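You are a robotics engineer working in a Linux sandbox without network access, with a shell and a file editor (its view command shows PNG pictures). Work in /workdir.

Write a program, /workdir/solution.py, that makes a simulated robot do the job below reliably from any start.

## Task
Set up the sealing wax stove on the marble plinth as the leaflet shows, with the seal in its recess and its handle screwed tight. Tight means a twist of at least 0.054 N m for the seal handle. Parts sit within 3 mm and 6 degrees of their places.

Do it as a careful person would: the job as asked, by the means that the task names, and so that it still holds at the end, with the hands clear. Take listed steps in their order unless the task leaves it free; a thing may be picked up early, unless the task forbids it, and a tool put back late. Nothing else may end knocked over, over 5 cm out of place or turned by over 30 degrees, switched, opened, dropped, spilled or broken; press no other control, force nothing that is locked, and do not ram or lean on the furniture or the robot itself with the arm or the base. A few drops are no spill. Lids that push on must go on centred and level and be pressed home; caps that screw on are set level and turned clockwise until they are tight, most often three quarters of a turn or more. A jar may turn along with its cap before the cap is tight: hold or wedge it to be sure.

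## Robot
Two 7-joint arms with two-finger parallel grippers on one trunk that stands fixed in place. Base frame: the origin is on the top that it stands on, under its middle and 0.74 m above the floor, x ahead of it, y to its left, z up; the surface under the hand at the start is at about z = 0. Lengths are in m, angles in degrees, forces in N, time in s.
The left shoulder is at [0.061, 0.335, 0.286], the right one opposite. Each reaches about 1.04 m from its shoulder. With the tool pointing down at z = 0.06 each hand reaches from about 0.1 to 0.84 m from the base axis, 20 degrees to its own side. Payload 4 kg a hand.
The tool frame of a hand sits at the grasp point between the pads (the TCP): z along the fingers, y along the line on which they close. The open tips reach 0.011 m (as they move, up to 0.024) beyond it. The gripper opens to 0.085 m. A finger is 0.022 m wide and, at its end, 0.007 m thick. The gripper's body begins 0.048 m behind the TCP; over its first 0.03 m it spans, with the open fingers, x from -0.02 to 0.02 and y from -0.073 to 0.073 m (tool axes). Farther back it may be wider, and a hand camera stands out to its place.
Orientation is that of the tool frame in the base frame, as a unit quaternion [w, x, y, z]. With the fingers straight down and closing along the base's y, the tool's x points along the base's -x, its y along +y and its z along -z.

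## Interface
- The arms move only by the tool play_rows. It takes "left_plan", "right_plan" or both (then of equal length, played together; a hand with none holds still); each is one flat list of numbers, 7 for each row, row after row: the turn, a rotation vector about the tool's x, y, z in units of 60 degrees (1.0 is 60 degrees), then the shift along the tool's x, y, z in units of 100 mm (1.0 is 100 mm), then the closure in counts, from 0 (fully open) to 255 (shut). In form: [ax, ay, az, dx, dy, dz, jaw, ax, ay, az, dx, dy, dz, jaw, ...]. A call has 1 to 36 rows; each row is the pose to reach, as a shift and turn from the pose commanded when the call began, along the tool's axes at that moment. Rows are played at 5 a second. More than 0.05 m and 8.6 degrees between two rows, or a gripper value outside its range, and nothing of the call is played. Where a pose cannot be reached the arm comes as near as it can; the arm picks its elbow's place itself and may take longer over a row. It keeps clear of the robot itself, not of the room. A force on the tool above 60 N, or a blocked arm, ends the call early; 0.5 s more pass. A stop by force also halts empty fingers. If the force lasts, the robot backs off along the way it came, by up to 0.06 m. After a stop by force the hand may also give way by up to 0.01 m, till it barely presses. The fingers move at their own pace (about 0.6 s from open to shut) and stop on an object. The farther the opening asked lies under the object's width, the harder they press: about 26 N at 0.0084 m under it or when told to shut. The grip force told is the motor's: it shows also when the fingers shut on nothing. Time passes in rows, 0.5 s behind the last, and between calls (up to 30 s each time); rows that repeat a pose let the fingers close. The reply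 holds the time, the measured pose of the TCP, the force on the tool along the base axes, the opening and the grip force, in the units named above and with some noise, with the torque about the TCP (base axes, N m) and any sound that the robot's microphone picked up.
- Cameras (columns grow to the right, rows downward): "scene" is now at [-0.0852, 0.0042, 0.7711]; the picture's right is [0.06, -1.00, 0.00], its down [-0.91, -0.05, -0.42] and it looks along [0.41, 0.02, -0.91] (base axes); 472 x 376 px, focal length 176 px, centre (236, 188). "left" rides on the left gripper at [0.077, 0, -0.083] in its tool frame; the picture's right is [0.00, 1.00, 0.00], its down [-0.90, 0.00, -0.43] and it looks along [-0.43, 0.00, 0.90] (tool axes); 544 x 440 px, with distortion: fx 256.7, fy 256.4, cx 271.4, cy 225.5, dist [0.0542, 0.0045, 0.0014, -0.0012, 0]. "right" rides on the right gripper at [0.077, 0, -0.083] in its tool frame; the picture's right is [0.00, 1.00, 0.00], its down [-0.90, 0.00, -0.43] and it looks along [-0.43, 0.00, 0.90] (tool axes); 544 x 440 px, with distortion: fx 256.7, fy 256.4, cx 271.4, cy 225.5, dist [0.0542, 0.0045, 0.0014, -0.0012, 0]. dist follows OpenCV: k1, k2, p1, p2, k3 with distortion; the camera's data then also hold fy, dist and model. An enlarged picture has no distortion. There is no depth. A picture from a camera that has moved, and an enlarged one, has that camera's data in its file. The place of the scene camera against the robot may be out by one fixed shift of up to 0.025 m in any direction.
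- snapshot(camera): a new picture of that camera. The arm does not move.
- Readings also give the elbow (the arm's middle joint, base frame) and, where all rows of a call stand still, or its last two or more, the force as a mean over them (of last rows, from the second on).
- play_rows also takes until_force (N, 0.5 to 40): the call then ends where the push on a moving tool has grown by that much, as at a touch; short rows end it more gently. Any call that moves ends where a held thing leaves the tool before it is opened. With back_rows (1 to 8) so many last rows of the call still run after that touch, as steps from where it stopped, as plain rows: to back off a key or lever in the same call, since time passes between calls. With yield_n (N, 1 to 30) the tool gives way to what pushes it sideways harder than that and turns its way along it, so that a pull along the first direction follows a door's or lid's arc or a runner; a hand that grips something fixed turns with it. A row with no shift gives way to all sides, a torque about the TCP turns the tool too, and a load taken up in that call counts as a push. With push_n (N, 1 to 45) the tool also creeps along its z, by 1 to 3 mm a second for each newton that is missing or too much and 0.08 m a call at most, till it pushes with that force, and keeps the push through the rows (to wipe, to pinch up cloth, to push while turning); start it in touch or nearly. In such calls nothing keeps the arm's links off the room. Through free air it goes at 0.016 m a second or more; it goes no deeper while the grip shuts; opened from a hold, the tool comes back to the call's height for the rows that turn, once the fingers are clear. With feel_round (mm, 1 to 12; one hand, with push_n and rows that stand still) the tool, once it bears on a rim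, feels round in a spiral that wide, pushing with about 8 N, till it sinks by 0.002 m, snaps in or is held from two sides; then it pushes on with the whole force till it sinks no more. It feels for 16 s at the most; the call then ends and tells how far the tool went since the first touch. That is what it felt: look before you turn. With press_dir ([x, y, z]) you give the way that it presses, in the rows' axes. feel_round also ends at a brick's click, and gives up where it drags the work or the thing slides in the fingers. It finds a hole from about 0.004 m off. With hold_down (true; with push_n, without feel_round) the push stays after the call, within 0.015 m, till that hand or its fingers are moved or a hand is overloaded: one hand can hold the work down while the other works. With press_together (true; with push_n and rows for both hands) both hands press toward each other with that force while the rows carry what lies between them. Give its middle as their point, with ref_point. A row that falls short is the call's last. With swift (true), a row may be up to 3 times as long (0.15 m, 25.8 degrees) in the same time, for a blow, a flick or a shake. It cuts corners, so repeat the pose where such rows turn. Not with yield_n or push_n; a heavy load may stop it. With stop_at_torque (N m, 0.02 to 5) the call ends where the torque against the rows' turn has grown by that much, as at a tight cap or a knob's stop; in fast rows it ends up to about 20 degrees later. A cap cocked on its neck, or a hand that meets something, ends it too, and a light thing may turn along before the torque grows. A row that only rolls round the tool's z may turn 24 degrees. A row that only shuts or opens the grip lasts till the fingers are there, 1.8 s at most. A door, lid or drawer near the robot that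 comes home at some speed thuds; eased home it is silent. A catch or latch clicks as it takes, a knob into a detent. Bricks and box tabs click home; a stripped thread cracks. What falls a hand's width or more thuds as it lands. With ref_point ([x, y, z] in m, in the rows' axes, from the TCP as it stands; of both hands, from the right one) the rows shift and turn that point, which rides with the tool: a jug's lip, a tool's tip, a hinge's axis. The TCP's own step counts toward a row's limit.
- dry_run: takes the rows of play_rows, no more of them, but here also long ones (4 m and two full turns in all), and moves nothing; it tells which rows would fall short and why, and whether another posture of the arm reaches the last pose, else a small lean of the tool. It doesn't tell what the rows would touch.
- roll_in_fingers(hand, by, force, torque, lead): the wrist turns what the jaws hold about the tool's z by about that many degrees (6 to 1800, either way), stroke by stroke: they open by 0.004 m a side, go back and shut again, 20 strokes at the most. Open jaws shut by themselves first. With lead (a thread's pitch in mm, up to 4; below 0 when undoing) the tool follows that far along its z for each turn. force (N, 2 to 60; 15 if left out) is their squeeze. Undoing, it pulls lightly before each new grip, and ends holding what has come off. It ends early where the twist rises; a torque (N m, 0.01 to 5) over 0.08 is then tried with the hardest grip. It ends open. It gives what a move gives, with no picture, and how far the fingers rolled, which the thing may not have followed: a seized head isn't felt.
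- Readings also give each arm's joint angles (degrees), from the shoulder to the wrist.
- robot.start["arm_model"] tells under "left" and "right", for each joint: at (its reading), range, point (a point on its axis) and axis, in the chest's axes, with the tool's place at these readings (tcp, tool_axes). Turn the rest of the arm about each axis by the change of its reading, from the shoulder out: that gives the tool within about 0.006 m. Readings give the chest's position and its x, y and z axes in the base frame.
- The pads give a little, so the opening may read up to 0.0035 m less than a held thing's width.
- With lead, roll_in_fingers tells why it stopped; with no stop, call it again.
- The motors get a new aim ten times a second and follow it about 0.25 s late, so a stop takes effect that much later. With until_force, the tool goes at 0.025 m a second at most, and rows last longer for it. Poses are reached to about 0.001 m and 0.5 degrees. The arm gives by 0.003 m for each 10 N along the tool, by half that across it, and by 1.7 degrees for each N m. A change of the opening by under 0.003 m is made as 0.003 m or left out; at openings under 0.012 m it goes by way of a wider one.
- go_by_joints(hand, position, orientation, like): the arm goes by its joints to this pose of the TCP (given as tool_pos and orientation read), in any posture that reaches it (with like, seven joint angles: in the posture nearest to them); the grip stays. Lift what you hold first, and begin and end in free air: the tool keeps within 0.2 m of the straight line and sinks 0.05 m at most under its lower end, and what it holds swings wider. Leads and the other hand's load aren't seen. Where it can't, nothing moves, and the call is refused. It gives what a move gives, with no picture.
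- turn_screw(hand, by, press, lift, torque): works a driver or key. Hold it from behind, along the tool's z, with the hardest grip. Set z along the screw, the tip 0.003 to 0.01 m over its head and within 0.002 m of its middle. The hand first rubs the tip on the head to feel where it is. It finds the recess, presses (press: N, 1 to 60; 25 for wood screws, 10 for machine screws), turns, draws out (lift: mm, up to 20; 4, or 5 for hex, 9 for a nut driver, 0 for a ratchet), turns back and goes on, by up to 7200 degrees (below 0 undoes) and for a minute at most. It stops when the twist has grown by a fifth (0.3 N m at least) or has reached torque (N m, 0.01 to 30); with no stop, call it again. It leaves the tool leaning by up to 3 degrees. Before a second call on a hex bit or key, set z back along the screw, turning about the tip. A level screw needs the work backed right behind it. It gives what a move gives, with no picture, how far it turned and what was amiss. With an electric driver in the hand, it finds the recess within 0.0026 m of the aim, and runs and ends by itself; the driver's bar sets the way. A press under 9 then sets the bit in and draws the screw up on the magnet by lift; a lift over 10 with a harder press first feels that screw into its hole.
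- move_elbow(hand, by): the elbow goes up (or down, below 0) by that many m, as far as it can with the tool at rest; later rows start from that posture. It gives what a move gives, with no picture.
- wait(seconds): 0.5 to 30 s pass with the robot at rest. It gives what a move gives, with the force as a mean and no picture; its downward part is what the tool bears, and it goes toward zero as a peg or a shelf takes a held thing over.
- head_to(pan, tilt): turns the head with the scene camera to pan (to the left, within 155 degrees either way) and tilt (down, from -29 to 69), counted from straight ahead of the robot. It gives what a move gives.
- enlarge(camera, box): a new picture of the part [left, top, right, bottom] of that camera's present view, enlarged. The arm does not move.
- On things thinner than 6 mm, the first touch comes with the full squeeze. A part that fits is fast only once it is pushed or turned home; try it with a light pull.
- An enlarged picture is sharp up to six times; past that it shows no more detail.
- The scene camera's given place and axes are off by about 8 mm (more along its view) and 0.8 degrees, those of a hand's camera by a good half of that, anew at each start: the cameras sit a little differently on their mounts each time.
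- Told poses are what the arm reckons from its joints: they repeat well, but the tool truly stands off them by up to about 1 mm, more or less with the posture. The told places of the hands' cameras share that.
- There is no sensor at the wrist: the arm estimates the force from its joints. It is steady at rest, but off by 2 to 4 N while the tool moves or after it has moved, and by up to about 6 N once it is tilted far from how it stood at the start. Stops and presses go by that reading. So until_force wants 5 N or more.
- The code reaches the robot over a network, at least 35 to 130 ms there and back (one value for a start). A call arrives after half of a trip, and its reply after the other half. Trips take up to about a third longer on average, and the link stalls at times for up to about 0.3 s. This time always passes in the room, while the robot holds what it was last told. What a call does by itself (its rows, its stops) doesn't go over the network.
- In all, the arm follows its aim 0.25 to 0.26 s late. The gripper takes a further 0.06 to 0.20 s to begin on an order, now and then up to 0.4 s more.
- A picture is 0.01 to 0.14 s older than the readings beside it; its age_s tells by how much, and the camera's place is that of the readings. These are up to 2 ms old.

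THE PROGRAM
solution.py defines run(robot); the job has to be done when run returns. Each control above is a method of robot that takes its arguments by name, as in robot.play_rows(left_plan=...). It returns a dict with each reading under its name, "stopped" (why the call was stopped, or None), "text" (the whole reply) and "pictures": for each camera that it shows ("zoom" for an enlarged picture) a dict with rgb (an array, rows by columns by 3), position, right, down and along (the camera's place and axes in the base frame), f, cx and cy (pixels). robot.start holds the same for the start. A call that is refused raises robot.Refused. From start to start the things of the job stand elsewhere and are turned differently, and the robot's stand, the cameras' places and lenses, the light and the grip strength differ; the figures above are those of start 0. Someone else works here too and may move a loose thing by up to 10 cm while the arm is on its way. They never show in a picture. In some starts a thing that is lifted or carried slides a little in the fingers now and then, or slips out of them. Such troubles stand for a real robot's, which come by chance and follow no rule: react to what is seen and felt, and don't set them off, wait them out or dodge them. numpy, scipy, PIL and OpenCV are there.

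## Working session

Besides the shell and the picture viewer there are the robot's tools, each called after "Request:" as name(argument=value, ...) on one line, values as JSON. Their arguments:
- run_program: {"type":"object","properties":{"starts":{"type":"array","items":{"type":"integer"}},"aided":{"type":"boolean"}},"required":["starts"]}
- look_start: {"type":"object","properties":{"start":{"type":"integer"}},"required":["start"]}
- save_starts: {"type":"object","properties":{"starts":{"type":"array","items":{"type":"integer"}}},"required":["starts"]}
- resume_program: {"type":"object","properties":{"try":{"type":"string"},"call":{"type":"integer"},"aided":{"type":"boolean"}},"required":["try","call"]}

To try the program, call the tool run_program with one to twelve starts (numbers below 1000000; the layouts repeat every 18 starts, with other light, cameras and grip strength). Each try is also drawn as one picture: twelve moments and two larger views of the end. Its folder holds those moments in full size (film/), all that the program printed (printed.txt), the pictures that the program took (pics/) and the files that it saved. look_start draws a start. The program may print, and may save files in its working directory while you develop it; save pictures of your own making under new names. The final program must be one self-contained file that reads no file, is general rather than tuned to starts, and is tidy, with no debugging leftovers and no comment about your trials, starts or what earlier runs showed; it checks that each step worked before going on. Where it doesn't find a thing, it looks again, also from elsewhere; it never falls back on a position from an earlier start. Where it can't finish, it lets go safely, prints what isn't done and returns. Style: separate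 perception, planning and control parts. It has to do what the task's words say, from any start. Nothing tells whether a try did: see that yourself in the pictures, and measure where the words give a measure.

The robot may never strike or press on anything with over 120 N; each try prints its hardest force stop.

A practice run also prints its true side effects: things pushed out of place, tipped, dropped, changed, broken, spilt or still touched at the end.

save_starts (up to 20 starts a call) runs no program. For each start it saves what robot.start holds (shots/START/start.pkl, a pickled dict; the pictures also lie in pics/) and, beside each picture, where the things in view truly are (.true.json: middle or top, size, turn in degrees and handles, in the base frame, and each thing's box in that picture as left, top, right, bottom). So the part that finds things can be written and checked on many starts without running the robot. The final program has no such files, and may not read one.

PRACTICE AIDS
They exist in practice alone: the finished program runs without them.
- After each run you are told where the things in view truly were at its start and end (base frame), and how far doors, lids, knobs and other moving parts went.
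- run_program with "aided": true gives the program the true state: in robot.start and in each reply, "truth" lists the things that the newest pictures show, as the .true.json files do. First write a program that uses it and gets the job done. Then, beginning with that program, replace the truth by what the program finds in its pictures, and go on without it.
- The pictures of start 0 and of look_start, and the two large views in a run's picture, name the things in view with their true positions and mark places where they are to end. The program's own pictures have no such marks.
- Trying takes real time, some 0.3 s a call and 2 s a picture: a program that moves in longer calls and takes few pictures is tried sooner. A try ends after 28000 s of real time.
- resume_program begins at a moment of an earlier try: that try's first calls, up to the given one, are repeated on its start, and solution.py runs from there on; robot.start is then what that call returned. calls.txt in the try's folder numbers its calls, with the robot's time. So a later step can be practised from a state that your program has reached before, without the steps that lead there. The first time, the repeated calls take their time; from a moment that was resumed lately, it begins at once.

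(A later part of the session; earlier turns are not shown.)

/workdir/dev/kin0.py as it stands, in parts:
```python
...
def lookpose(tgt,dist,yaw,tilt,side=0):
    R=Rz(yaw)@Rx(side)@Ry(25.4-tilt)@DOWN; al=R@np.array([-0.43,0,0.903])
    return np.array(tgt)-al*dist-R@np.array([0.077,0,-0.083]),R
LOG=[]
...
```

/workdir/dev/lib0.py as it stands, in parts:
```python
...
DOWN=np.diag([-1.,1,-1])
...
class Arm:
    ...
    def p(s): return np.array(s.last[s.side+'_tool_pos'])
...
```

View /workdir/dev/v.png

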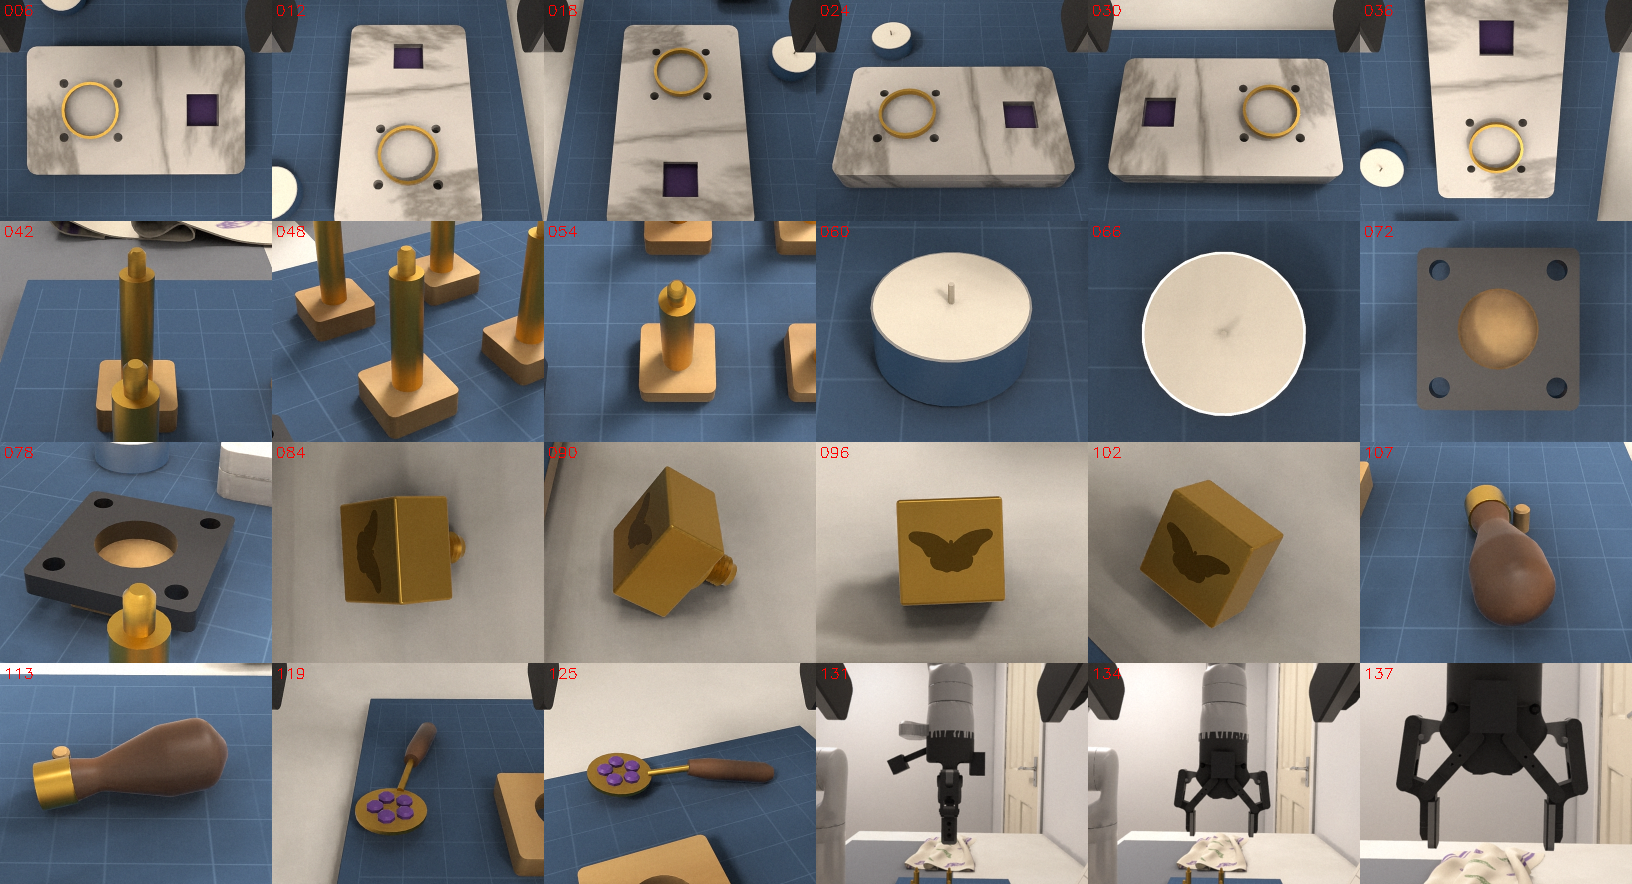

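```bash
cd /workdir; cat > dev/m1.py <<'E'
import cv2,json,numpy as np,glob
from scipy.optimize import least_squares
from scipy.spatial.transform import Rotation as Rot
from scipy.ndimage import map_coordinates,gaussian_filter
D='runs/005_start11/pics/'
def load(n):
    j=json.load(open(D+f'{n:03d}_zoom.json')); im=cv2.imread(D+f'{n:03d}_zoom.png')[:,:,::-1].astype(float)
    R=Rot.from_matrix(np.array([j['right'],j['down'],j['along']]).T).as_matrix()
    return dict(im=im,R=R,p=np.array(j['position']),f=j['f'],c=np.array([j['cx'],j['cy']]),sm=gaussian_filter(im,(0.7,0.7,0)))
def proj(v,X,cal):
    R=v['R']@Rot.from_rotvec(cal[:3]).as_matrix(); p=v['p']+v['R']@cal[3:6]
    Y=(X-p)@R; return v['f']*(1+cal[6])*Y[:,:2]/Y[:,2:]+v['c']
def circ(c,r,n=24):
    a=np.arange(n)*2*np.pi/n; return np.c_[c[0]+r*np.cos(a),c[1]+r*np.sin(a),np.full(n,c[2])],np.c_[-np.sin(a),np.cos(a),0*a]
def seg(a,b,n=12):
    a=np.array(a,float);b=np.array(b,float);t=(np.arange(n)+1)/(n+1); return a+t[:,None]*(b-a),np.tile((b-a)/np.linalg.norm(b-a),(n,1))
def search(v,u,n,w):
    s=np.arange(-w,w+0.01,0.25); P=u[:,None]+s[None,:,None]*n[:,None]
    I=np.stack([map_coordinates(v['sm'][...,k],[P[...,1],P[...,0]],order=1,mode='nearest') for k in range(3)],-1)
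    g=np.linalg.norm(I[:,4:]-I[:,:-4],axis=-1); k=g.argmax(1)
    ins=(u[:,0]>5)&(u[:,0]<538)&(u[:,1]>5)&(u[:,1]<435)
    gg=np.maximum(g-0.6*g.max(1,keepdims=True),0)*(np.abs(np.arange(g.shape[1])[None]-k[:,None])<8)
    off=(gg*s[2:-2]).sum(1)/(gg.sum(1)+1e-9)
    return u+off[:,None]*n,(g.max(1)>8)&ins
def fit(views,model,x0,cal,ws,freecal=False,fixed=()):
    x=np.array(x0,float); cal=np.array(cal,float); free=[i for i in range(len(x)) if i not in fixed]
    for w in ws:
        obs=[]
        for v in views:
            X,T=model(x,v); u=proj(v,X,cal); t=proj(v,X+T*1e-4,cal)-u; t/=np.linalg.norm(t,axis=1)[:,None]; n=np.c_[-t[:,1],t[:,0]]
            o,ok=search(v,u,n,w); obs.append((o,n,ok))
        def res(z):
            xx=x.copy(); xx[free]=z[:len(free)]; c=z[len(free):]*1e-3 if freecal else cal
            return np.concatenate([((proj(v,model(xx,v)[0],c)-o)*n).sum(1)[ok] for v,(o,n,ok) in zip(views,obs)]+([c[6:]*1e5] if freecal==1 else []))
        r=least_squares(res,np.r_[x[free],cal*1e3] if freecal else x[free],loss='soft_l1' if w>4 else 'cauchy',f_scale=0.5)
        x[free]=r.x[:len(free)]
        if freecal: cal=r.x[len(free):]*1e-3
    print('med res',np.median(np.abs(r.fun)))
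    return x,cal
def draw(views,model,x,cal,fn='dev/v.png'):
    out=[]
    for v in views:
        im=v['im'][:,:,::-1].astype(np.uint8).copy()
        for u in proj(v,model(x,v)[0],cal): cv2.circle(im,tuple(int(a) for a in u*8),8,(0,0,255),-1,cv2.LINE_AA,3)
        out.append(cv2.resize(im,(544,442))[::-1,::-1])
    cv2.imwrite(fn,np.hstack(out[:3]))
def pose(x): return Rot.from_euler('z',x[3],degrees=True).as_matrix(),x[:3]*1e-3
def plinth(x,v):
    R,t=pose(x); cx,h,r,rx,rs,L,W,ri,ro,rh=x[4:]
    parts=[circ((cx+a*h,b*h,0),r,16) for a in(-1,1) for b in(-1,1)]
    for cxx,a,b,m in((rx,rs,rs,0),(0,L,W,8)):
        parts+=[seg((cxx-a+m,b,0),(cxx+a-m,b,0)),seg((cxx-a+m,-b,0),(cxx+a-m,-b,0)),seg((cxx-a,-b+m,0),(cxx-a,b-m,0)),seg((cxx+a,-b+m,0),(cxx+a,b-m,0))]
    cam=(v['p']-t)@R*1e3
    if 'ring' not in v:
        X,T=circ((cx,0,rh),22,48); v['ring']=((cam-X)[:,:2]*(X-[cx,0,0])[:,:2]).sum(1)>0
    X,T=circ((cx,0,rh),ri,48); parts.append((X[v['ring']],T[v['ring']]))
    X,T=circ((cx,0,rh),ro,48); parts.append((X[~v['ring']],T[~v['ring']]))
    return np.vstack([p[0] for p in parts])*1e-3@R.T+t,np.vstack([p[1] for p in parts])@R.T
if __name__=='__main__':
    np.set_printoptions(precision=2,suppress=True,linewidth=200)
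    V=[load(n) for n in (6,12,18,24,30,36)]
    x0=[300,35,40,-90,-35,21,3.5,52,12.5,85,50,20,22.5,4]
    x,cal=fit(V,plinth,x0,np.zeros(7),(16,12,8),True,fixed=range(4,14)); print(x,cal*1e3)
    x,cal=fit(V,plinth,x,cal,(6,4,3,3),True); print(x,cal*1e3)
    x2,cal2=fit(V,plinth,x,cal,(3,3),2); print(x2,cal2*1e3)
    np.save('dev/cal11.npy',cal)
    for v in V:
        xx,_=fit([v],plinth,x,cal,(3,),False,fixed=range(4,14)); print(xx[:4]-x[:4])
    draw(V[:4:3]+[V[2]],plinth,x,cal)
E
python3 dev/m1.py; cat runs/005_start11/pics/006_zoom.json
```

```text
med res 0.4320885691294004
[300.99  34.12  33.6  -91.12 -35.    21.     3.5   52.    12.5   85.    50.    20.    22.5    4.  ] [ 3.86  0.85 14.04  0.32  0.99 -3.99  0.  ]
med res 0.2681410669832769
[300.88  34.18  32.57 -91.48 -41.07  24.65   4.01  60.99  14.6   99.59  58.63  25.53  25.56   5.89] [  2.55  -3.58  19.56   1.79   0.72 -45.77  -0.  ]
med res 0.25868787013036526
[300.88  34.19  32.63 -91.46 -41.06  24.65   4.01  61.    14.59  99.6   58.63  25.55  25.56   5.91] [  2.73  -3.62  19.3    1.79   0.78 -43.32  -8.74]
med res 0.18448789740006322
[-0.14  0.2   0.22  0.08]
med res 0.11618954424726294
[-0.15  0.13  0.76  0.  ]
med res 0.10838351646972783
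[-0.1   0.09 -0.28 -0.  ]
med res 0.10574174379989786
[ 0.09 -0.09  0.04 -0.1 ]
med res 0.11008047105765761
[ 0.05  0.13 -0.19 -0.04]
med res 0.19305027593718435
[ 0.28 -0.   -0.23  0.24]
{"position": [0.3014, 0.0354, 0.2791], "right": [0.0073, 1.0, -0.0051], "down": [1.0, -0.0073, 0.0002], "along": [0.0001, -0.0051, -1.0], "f": 639.7, "cx": 272.5, "cy": 222.3, "age_s": 0.05}
```

View /workdir/dev/v.png

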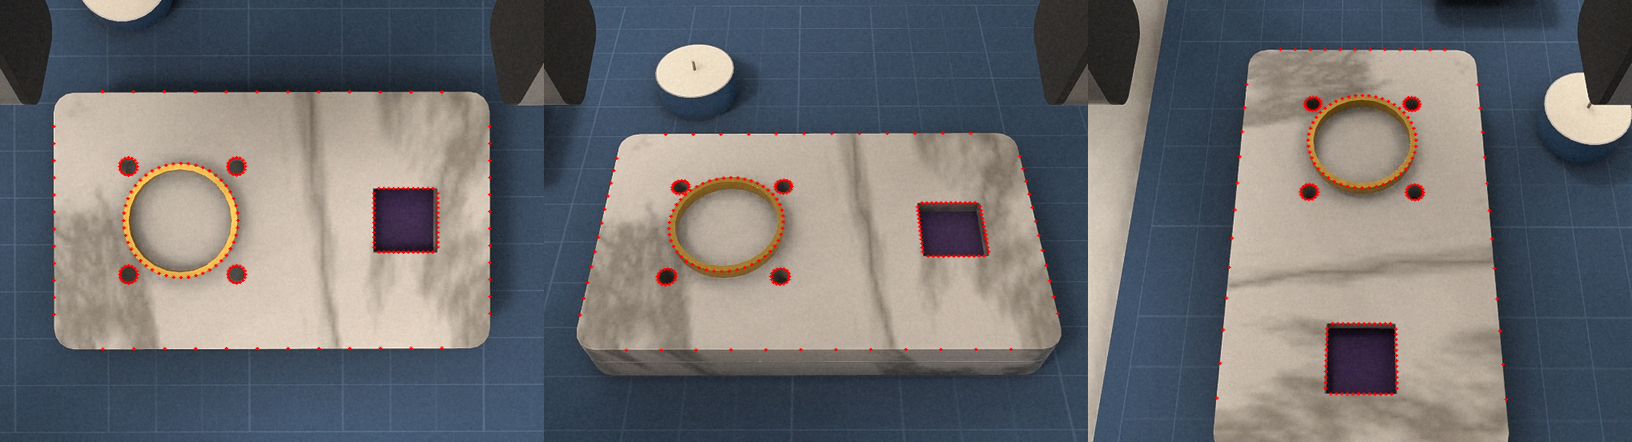

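```bash
cd /workdir; python3 -c "
import cv2,numpy as np
r=lambda n:cv2.resize(cv2.imread(f'runs/005_start11/pics/{n:03d}_zoom.png')[::-1,::-1],(544,442))
g=np.hstack([r(131),r(134),r(137)]).astype(float)
cv2.imwrite('dev/v.png',(255*(g/255)**0.6).astype(np.uint8))"; cat runs/005_start11/pics/{131,134,137}_zoom.json
cat dev/lib0.py dev/kin0.py > solution.py; cat >> solution.py <<'E'
def both(robot,L,R,pl,Rl,pr,Rr):
    plans=[]
    ds=[(A.R.T@(np.array(p)-A.p),Rot.from_matrix(A.R.T@Q).as_rotvec(degrees=True)) for A,p,Q in((L,pl,Rl),(R,pr,Rr))]
    n=int(np.ceil(max(max(np.linalg.norm(d)/0.048,np.linalg.norm(rv)/8.4) for d,rv in ds)))
    for d,rv in ds: plans.append([float(x) for i in range(1,n+1) for x in list(rv*i/n/60)+list(d*i/n/0.1)+[0]])
    L.last=R.last=robot.play_rows(left_plan=plans[0],right_plan=plans[1])
    print(L.last['time_s'],np.round(L.p-pl,3),np.round(R.p-pr,3),L.last['left_joint angles'],L.last['right_joint angles'])
def snap(robot,cam,box,name):
    r=robot.enlarge(camera=cam,box=box) if box else robot.snapshot(camera=cam)
    LOG.append(dict(name=name,side=cam,pic=r['pictures']['zoom' if box else cam],truth=r['truth']))
def run(robot):
    L=Arm(robot,'left'); R=Arm(robot,'right')
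    pl,Rl=lookpose([0.30,0.18,0.0],0.44,0,0); pr,Rr=lookpose([0.32,-0.24,0.0],0.44,0,0)
    both(robot,L,R,pl,Rl,pr,Rr); robot.wait(seconds=0.5)
    for cam in('left','right'):
        snap(robot,cam,None,'over')
        snap(robot,cam,[110,70,434,332],'overz')
    both(robot,L,R,[0.35,0.55,0.3],DOWN,[0.35,-0.6,0.3],DOWN)
    s=robot.start['pictures']['scene']
    t={t['name']:t for t in robot.start['truth']}
    b=t['wax stove leaflet']['box']; snap(robot,'scene',[b[0]-3,b[1]-3,b[2]+3,b[3]+3],'leaflet')
    snap(robot,'scene',None,'scene')
    pickle.dump(LOG,open('log.pkl','wb'))
E
```

```text
{"position": [0.3304, -0.1993, 0.3031], "right": [-1.0, -0.0019, -0.0032], "down": [-0.0033, 0.0346, 0.9994], "along": [-0.0018, 0.9995, -0.0346], "f": 504.4, "cx": 272.2, "cy": 222.1, "age_s": 0.049}{"position": [0.3304, -0.1993, 0.3031], "right": [-1.0, -0.0019, -0.0031], "down": [-0.0033, 0.0346, 0.9994], "along": [-0.0018, 0.9995, -0.0346], "f": 504.4, "cx": 272.2, "cy": 222.1, "age_s": 0.039}{"position": [0.3304, -0.1993, 0.3031], "right": [-1.0, -0.002, -0.0032], "down": [-0.0033, 0.0346, 0.9994], "along": [-0.0019, 0.9995, -0.0346], "f": 1001.4, "cx": 273.1, "cy": 319.7, "age_s": 0.039}
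```

View /workdir/dev/v.png

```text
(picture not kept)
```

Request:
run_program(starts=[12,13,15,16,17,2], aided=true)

```text
start 12: the program crashed; ended at 5 s after 7 calls; force stops 0; side effects: none; picture: runs/006_start12/film.png
truly, at the start (base frame, m): marble plinth middle [0.327, -0.201, 0.026], turned -19.0 degrees; tea light middle [0.403, 0.172, 0.019], turned -167.0 degrees; brass pillar middle [0.26, 0.235, 0.046], turned -90.0 degrees; brass pillar middle [0.26, 0.175, 0.046], turned -90.0 degrees; brass pillar middle [0.33, 0.235, 0.046], turned -90.0 degrees; brass pillar middle [0.33, 0.175, 0.046], turned -90.0 degrees; stove plate middle [0.36, 0.095, 0.027], turned -90.0 degrees; melting spoon middle [0.283, -0.397, 0.019], turned 41.0 degrees; square seal head middle [0.162, -0.113, 0.014], turned 75.0 degrees; seal handle middle [0.129, -0.331, 0.013], turned -20.0 degrees; wax stove leaflet middle [0.595, -0.065, 0.133], turned -90.0 degrees; blue project board middle [0.34, -0.065, 0.012], turned -90.0 degrees; towel middle [0.315, 0.558, 0.008], its own corners [[0.434, 0.708, 0.003], [0.252, 0.722, 0.001], [0.238, 0.407, 0.001], [0.368, 0.401, 0.001]], 44% lying open
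truly, at the end (base frame, m): marble plinth middle [0.327, -0.201, 0.026], turned -19.0 degrees; tea light middle [0.403, 0.172, 0.019], turned -167.0 degrees; brass pillar middle [0.26, 0.235, 0.046], turned -90.0 degrees; brass pillar middle [0.26, 0.175, 0.046], turned -90.0 degrees; brass pillar middle [0.33, 0.235, 0.046], turned -90.0 degrees; brass pillar middle [0.33, 0.175, 0.046], turned -90.0 degrees; stove plate middle [0.36, 0.095, 0.027], turned -90.0 degrees; melting spoon middle [0.283, -0.397, 0.019], turned 41.0 degrees; square seal head middle [0.162, -0.113, 0.014], turned 75.0 degrees; seal handle middle [0.129, -0.331, 0.013], turned -20.0 degrees; towel middle [0.315, 0.558, 0.008], its own corners [[0.434, 0.708, 0.003], [0.252, 0.722, 0.001], [0.238, 0.407, 0.001], [0.368, 0.401, 0.001]], 44% lying open
1.5 [0. 0. 0.] [-0.  0.  0.] [-21.8, 33.3, -71.3, 84.8, 12.3, 100.4, 129.5] [-16.1, 23.2, -41.6, 84.5, 4.3, 101.1, 153.9]
5.4 [ 0. -0. -0.] [-0.001 -0.    -0.   ] [-90.0, 45.1, -101.3, 96.6, 44.0, 93.6, 167.6] [-92.2, 46.4, -97.6, 91.6, 45.8, 94.1, 175.6]
Traceback (most recent call last):
  File "solution.py", line 104, in run
    b=t['wax stove leaflet']['box']; snap(robot,'scene',[b[0]-3,b[1]-3,b[2]+3,b[3]+3],'leaflet')
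      ~~~~~~~~~~~~~~~~~~~~~~^^^^^^^
KeyError: 'box'

start 13: the program crashed; ended at 6 s after 7 calls; force stops 0; side effects: none; picture: runs/006_start13/film.png
truly, at the start (base frame, m): marble plinth middle [0.383, -0.13, 0.026], turned -170.0 degrees; tea light middle [0.424, 0.012, 0.019], turned 34.0 degrees; brass pillar middle [0.33, 0.285, 0.046], turned -90.0 degrees; brass pillar middle [0.33, 0.225, 0.046], turned -90.0 degrees; stove plate middle [0.36, 0.145, 0.027], turned -90.0 degrees; melting spoon middle [0.398, -0.325, 0.024], turned -76.0 degrees; square seal head middle [0.174, -0.054, 0.012], turned 26.0 degrees; seal handle middle [0.163, -0.145, 0.013], turned -161.0 degrees; wax stove leaflet middle [0.609, 0.049, 0.133], turned -92.0 degrees; blue project board middle [0.34, -0.015, 0.012], turned -90.0 degrees; towel middle [0.315, 0.608, 0.008], its own corners [[0.434, 0.758, 0.003], [0.252, 0.772, 0.001], [0.238, 0.457, 0.001], [0.367, 0.452, 0.001]], 44% lying open
truly, at the end (base frame, m): marble plinth middle [0.383, -0.13, 0.026], turned -170.0 degrees; tea light middle [0.424, 0.012, 0.019], turned 34.0 degrees; brass pillar middle [0.26, 0.285, 0.046], turned -90.0 degrees; brass pillar middle [0.26, 0.225, 0.046], turned -90.0 degrees; brass pillar middle [0.33, 0.285, 0.046], turned -90.0 degrees; brass pillar middle [0.33, 0.225, 0.046], turned -90.0 degrees; stove plate middle [0.36, 0.145, 0.027], turned -90.0 degrees; melting spoon middle [0.398, -0.325, 0.024], turned -76.0 degrees; square seal head middle [0.174, -0.054, 0.012], turned 26.0 degrees; seal handle middle [0.163, -0.145, 0.013], turned -161.0 degrees; towel middle [0.315, 0.608, 0.008], its own corners [[0.434, 0.758, 0.003],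 [0.252, 0.772, 0.001], [0.238, 0.457, 0.001], [0.367, 0.452, 0.001]], 44% lying open
1.6 [-0. -0. -0.] [-0.001 -0.     0.001] [63.6, 26.3, 66.4, 87.9, -22.2, 106.6, -175.7] [-10.8, 20.7, -32.1, 85.1, 1.4, 100.5, 157.9]
5.9 [-0.001  0.    -0.002] [ 0.002 -0.001  0.001] [18.5, 16.2, 71.9, 99.9, -15.6, 75.8, -123.3] [-91.2, 46.4, -97.6, 91.2, 46.4, 94.8, 175.3]
Traceback (most recent call last):
  File "solution.py", line 104, in run
    b=t['wax stove leaflet']['box']; snap(robot,'scene',[b[0]-3,b[1]-3,b[2]+3,b[3]+3],'leaflet')
      ~~~~~~~~~~~~~~~~~~~~~~^^^^^^^
KeyError: 'box'

start 15: the program crashed; ended at 6 s after 7 calls; force stops 0; side effects: none; picture: runs/006_start15/film.png
truly, at the start (base frame, m): marble plinth middle [0.275, -0.066, 0.026], turned 162.0 degrees; tea light middle [0.429, -0.022, 0.019], turned -85.0 degrees; brass pillar middle [0.26, 0.235, 0.046], turned -90.0 degrees; brass pillar middle [0.26, 0.175, 0.046], turned -90.0 degrees; brass pillar middle [0.33, 0.235, 0.046], turned -90.0 degrees; brass pillar middle [0.33, 0.175, 0.046], turned -90.0 degrees; stove plate middle [0.36, 0.095, 0.027], turned -90.0 degrees; melting spoon middle [0.47, -0.371, 0.015], turned 149.0 degrees; square seal head middle [0.162, -0.298, 0.011], turned -176.0 degrees; seal handle middle [0.155, -0.349, 0.013], turned 131.0 degrees; wax stove leaflet middle [0.605, -0.06, 0.133], turned -92.0 degrees; blue project board middle [0.34, -0.065, 0.012], turned -90.0 degrees
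truly, at the end (base frame, m): marble plinth middle [0.275, -0.066, 0.026], turned 162.0 degrees; tea light middle [0.429, -0.022, 0.019], turned -85.0 degrees; brass pillar middle [0.26, 0.235, 0.046], turned -90.0 degrees; brass pillar middle [0.26, 0.175, 0.046], turned -90.0 degrees; brass pillar middle [0.33, 0.235, 0.046], turned -90.0 degrees; brass pillar middle [0.33, 0.175, 0.046], turned -90.0 degrees; stove plate middle [0.36, 0.095, 0.027], turned -90.0 degrees; melting spoon middle [0.47, -0.371, 0.015], turned 149.0 degrees; square seal head middle [0.162, -0.298, 0.011], turned -176.0 degrees; seal handle middle [0.155, -0.349, 0.013], turned 131.0 degrees; towel middle [0.315, 0.558, 0.008], its own corners [[0.434, 0.708, 0.003], [0.252, 0.722, 0.001], [0.238, 0.407, 0.001], [0.367, 0.402, 0.001]], 44% lying open
1.5 [ 0. -0.  0.] [-0.001  0.     0.   ] [2.3, 19.7, -25.3, 85.4, -3.3, 99.3, 152.0] [-14.9, 22.4, -39.2, 84.8, 3.5, 100.9, 154.6]
6.3 [ 0.002  0.    -0.   ] [ 0.001 -0.001 -0.001] [-92.0, 38.0, -93.5, 96.5, 37.6, 87.1, 175.5] [-91.4, 46.7, -97.5, 91.2, 46.3, 94.8, 175.4]
Traceback (most recent call last):
  File "solution.py", line 104, in run
    b=t['wax stove leaflet']['box']; snap(robot,'scene',[b[0]-3,b[1]-3,b[2]+3,b[3]+3],'leaflet')
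      ~~~~~~~~~~~~~~~~~~~~~~^^^^^^^
KeyError: 'box'

start 16: the program crashed; ended at 6 s after 7 calls; force stops 0; side effects: none; picture: runs/006_start16/film.png
truly, at the start (base frame, m): marble plinth middle [0.38, -0.207, 0.026], turned 149.0 degrees; tea light middle [0.211, 0.044, 0.019], turned -34.0 degrees; brass pillar middle [0.26, 0.117, 0.046], turned -90.0 degrees; brass pillar middle [0.33, 0.117, 0.046], turned -90.0 degrees; brass pillar middle [0.33, 0.057, 0.046], turned -90.0 degrees; stove plate middle [0.36, -0.023, 0.027], turned -90.0 degrees; melting spoon middle [0.298, -0.474, 0.019], turned -42.0 degrees; square seal head middle [0.173, -0.111, 0.012], turned 159.0 degrees; seal handle middle [0.189, -0.342, 0.017], turned -168.0 degrees; wax stove leaflet middle [0.604, -0.176, 0.133], turned -89.0 degrees; blue project board middle [0.341, -0.183, 0.012], turned -90.0 degrees
truly, at the end (base frame, m): marble plinth middle [0.38, -0.207, 0.026], turned 149.0 degrees; tea light middle [0.211, 0.044, 0.019], turned -34.0 degrees; brass pillar middle [0.26, 0.117, 0.046], turned -90.0 degrees; brass pillar middle [0.26, 0.057, 0.046], turned -90.0 degrees; brass pillar middle [0.33, 0.117, 0.046], turned -90.0 degrees; brass pillar middle [0.33, 0.057, 0.046], turned -90.0 degrees; stove plate middle [0.36, -0.023, 0.027], turned -90.0 degrees; melting spoon middle [0.298, -0.474, 0.019], turned -42.0 degrees; square seal head middle [0.173, -0.111, 0.012], turned 159.0 degrees; seal handle middle [0.189, -0.342, 0.017], turned -168.0 degrees; towel middle [0.315, 0.458, 0.008], its own corners [[0.434, 0.608, 0.003], [0.252, 0.622, 0.001], [0.238, 0.307, 0.001], [0.367, 0.302, 0.001]], 44% lying open
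1.4 [-0. -0. -0.] [0. 0. 0.] [5.4, 19.0, -20.4, 85.8, -4.7, 99.1, 154.2] [-30.5, 35.9, -75.0, 84.2, 16.9, 104.1, 134.5]
6.5 [ 0.002 -0.001  0.002] [-0.001 -0.    -0.001] [-92.0, 37.3, -93.7, 96.5, 37.5, 87.1, 175.3] [-91.0, 48.9, -100.2, 91.4, 48.1, 97.0, 173.1]
Traceback (most recent call last):
  File "solution.py", line 104, in run
    b=t['wax stove leaflet']['box']; snap(robot,'scene',[b[0]-3,b[1]-3,b[2]+3,b[3]+3],'leaflet')
      ~~~~~~~~~~~~~~~~~~~~~~^^^^^^^
KeyError: 'box'

start 17: the program crashed; ended at 6 s after 7 calls; force stops 0; side effects: none; picture: runs/006_start17/film.png
truly, at the start (base frame, m): marble plinth middle [0.303, -0.198, 0.026], turned -59.0 degrees; tea light middle [0.341, -0.052, 0.019], turned -3.0 degrees; brass pillar middle [0.28, 0.185, 0.046], turned -90.0 degrees; brass pillar middle [0.28, 0.125, 0.046], turned -90.0 degrees; stove plate middle [0.31, 0.045, 0.027], turned -90.0 degrees; melting spoon middle [0.35, -0.473, 0.019], turned 119.0 degrees; square seal head middle [0.138, -0.138, 0.02], turned 121.0 degrees; seal handle middle [0.112, -0.201, 0.013], turned -102.0 degrees; wax stove leaflet middle [0.556, -0.21, 0.133], turned -88.0 degrees; blue project board middle [0.29, -0.115, 0.012], turned -90.0 degrees
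truly, at the end (base frame, m): marble plinth middle [0.303, -0.198, 0.026], turned -59.0 degrees; tea light middle [0.341, -0.052, 0.019], turned -3.0 degrees; brass pillar middle [0.21, 0.185, 0.046], turned -90.0 degrees; brass pillar middle [0.21, 0.125, 0.046], turned -90.0 degrees; brass pillar middle [0.28, 0.185, 0.046], turned -90.0 degrees; brass pillar middle [0.28, 0.125, 0.046], turned -90.0 degrees; stove plate middle [0.31, 0.045, 0.027], turned -90.0 degrees; melting spoon middle [0.35, -0.473, 0.019], turned 119.0 degrees; square seal head middle [0.138, -0.138, 0.02], turned 121.0 degrees; seal handle middle [0.112, -0.201, 0.013], turned -102.0 degrees; towel middle [0.265, 0.508, 0.008], its own corners [[0.384, 0.658, 0.003], [0.202, 0.672, 0.001], [0.188, 0.357, 0.001], [0.317, 0.352, 0.001]], 44% lying open
1.5 [-0.    -0.001  0.   ] [-0.001 -0.     0.001] [-6.7, 22.0, -39.2, 85.3, 0.2, 98.9, 147.1] [-25.6, 28.2, -59.4, 84.6, 10.1, 101.8, 145.0]
5.9 [-0.001  0.     0.001] [ 0.001 -0.001 -0.002] [-92.6, 37.5, -93.8, 96.7, 37.5, 87.0, 175.5] [-91.3, 46.9, -97.2, 91.1, 46.0, 94.7, 175.7]
Traceback (most recent call last):
  File "solution.py", line 104, in run
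    b=t['wax stove leaflet']['box']; snap(robot,'scene',[b[0]-3,b[1]-3,b[2]+3,b[3]+3],'leaflet')
      ~~~~~~~~~~~~~~~~~~~~~~^^^^^^^
KeyError: 'box'

start 2: the program crashed; ended at 6 s after 7 calls; force stops 0; side effects: none; picture: runs/006_start2/film.png
truly, at the start (base frame, m): marble plinth middle [0.332, -0.134, 0.026], turned -166.0 degrees; tea light middle [0.154, 0.175, 0.019], turned -91.0 degrees; brass pillar middle [0.21, 0.235, 0.046], turned -90.0 degrees; brass pillar middle [0.21, 0.175, 0.046], turned -90.0 degrees; brass pillar middle [0.28, 0.235, 0.046], turned -90.0 degrees; brass pillar middle [0.28, 0.175, 0.046], turned -90.0 degrees; stove plate middle [0.31, 0.095, 0.027], turned -90.0 degrees; melting spoon middle [0.343, -0.28, 0.019], turned -34.0 degrees; square seal head middle [0.163, -0.112, 0.025], turned 31.0 degrees; seal handle middle [0.22, -0.371, 0.024], turned -122.0 degrees; wax stove leaflet middle [0.561, -0.142, 0.133], turned -89.0 degrees; blue project board middle [0.29, -0.065, 0.012], turned -90.0 degrees
truly, at the end (base frame, m): marble plinth middle [0.332, -0.134, 0.026], turned -166.0 degrees; tea light middle [0.154, 0.175, 0.019], turned -91.0 degrees; brass pillar middle [0.21, 0.235, 0.046], turned -90.0 degrees; brass pillar middle [0.21, 0.175, 0.046], turned -90.0 degrees; brass pillar middle [0.28, 0.235, 0.046], turned -90.0 degrees; brass pillar middle [0.28, 0.175, 0.046], turned -90.0 degrees; stove plate middle [0.31, 0.095, 0.027], turned -90.0 degrees; melting spoon middle [0.343, -0.28, 0.019], turned -34.0 degrees; square seal head middle [0.163, -0.112, 0.025], turned 31.0 degrees; seal handle middle [0.22, -0.371, 0.024], turned -122.0 degrees; towel middle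 [0.265, 0.558, 0.008], its own corners [[0.384, 0.708, 0.003], [0.202, 0.722, 0.001], [0.188, 0.407, 0.001], [0.318, 0.401, 0.001]], 44% lying open
1.6 [-0.     0.     0.001] [-0. -0.  0.] [-18.6, 29.4, -62.7, 84.7, 8.6, 99.9, 135.3] [-13.3, 21.7, -36.2, 84.9, 2.7, 100.7, 156.5]
6.3 [-0.002  0.    -0.002] [-0.001  0.001  0.001] [-92.4, 37.4, -93.0, 96.9, 37.1, 86.7, 175.6] [-91.5, 46.0, -97.4, 91.5, 46.0, 94.6, 175.1]
Traceback (most recent call last):
  File "solution.py", line 104, in run
    b=t['wax stove leaflet']['box']; snap(robot,'scene',[b[0]-3,b[1]-3,b[2]+3,b[3]+3],'leaflet')
      ~~~~~~~~~~~~~~~~~~~~~~^^^^^^^
KeyError: 'box'
```

```bash
cd /workdir; ls runs
```

```text
002_start0
003_start0
004_start11
005_start11
006_start12
006_start13
006_start15
006_start16
006_start17
006_start2
```

```bash
cd /workdir; ls runs/006_start12/pics/*.png | xargs -n1 basename | tr '\n' ' '; python3 -c "
import cv2,numpy as np,glob
rows=[]
for s in (12,13,16):
  fs=sorted(glob.glob(f'runs/006_start{s}/pics/*.png'))[3:]
  r=lambda f:cv2.resize(cv2.imread(f)[::-1,::-1],(544,442))
  rows.append(np.hstack([r(fs[1]),r(fs[3]),r(fs[2])]))
cv2.imwrite('dev/v.png',np.vstack(rows))"
```

```text
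000_left.png 000_right.png 000_scene.png 003_left.png 004_zoom.png 005_right.png 006_zoom.png 
```

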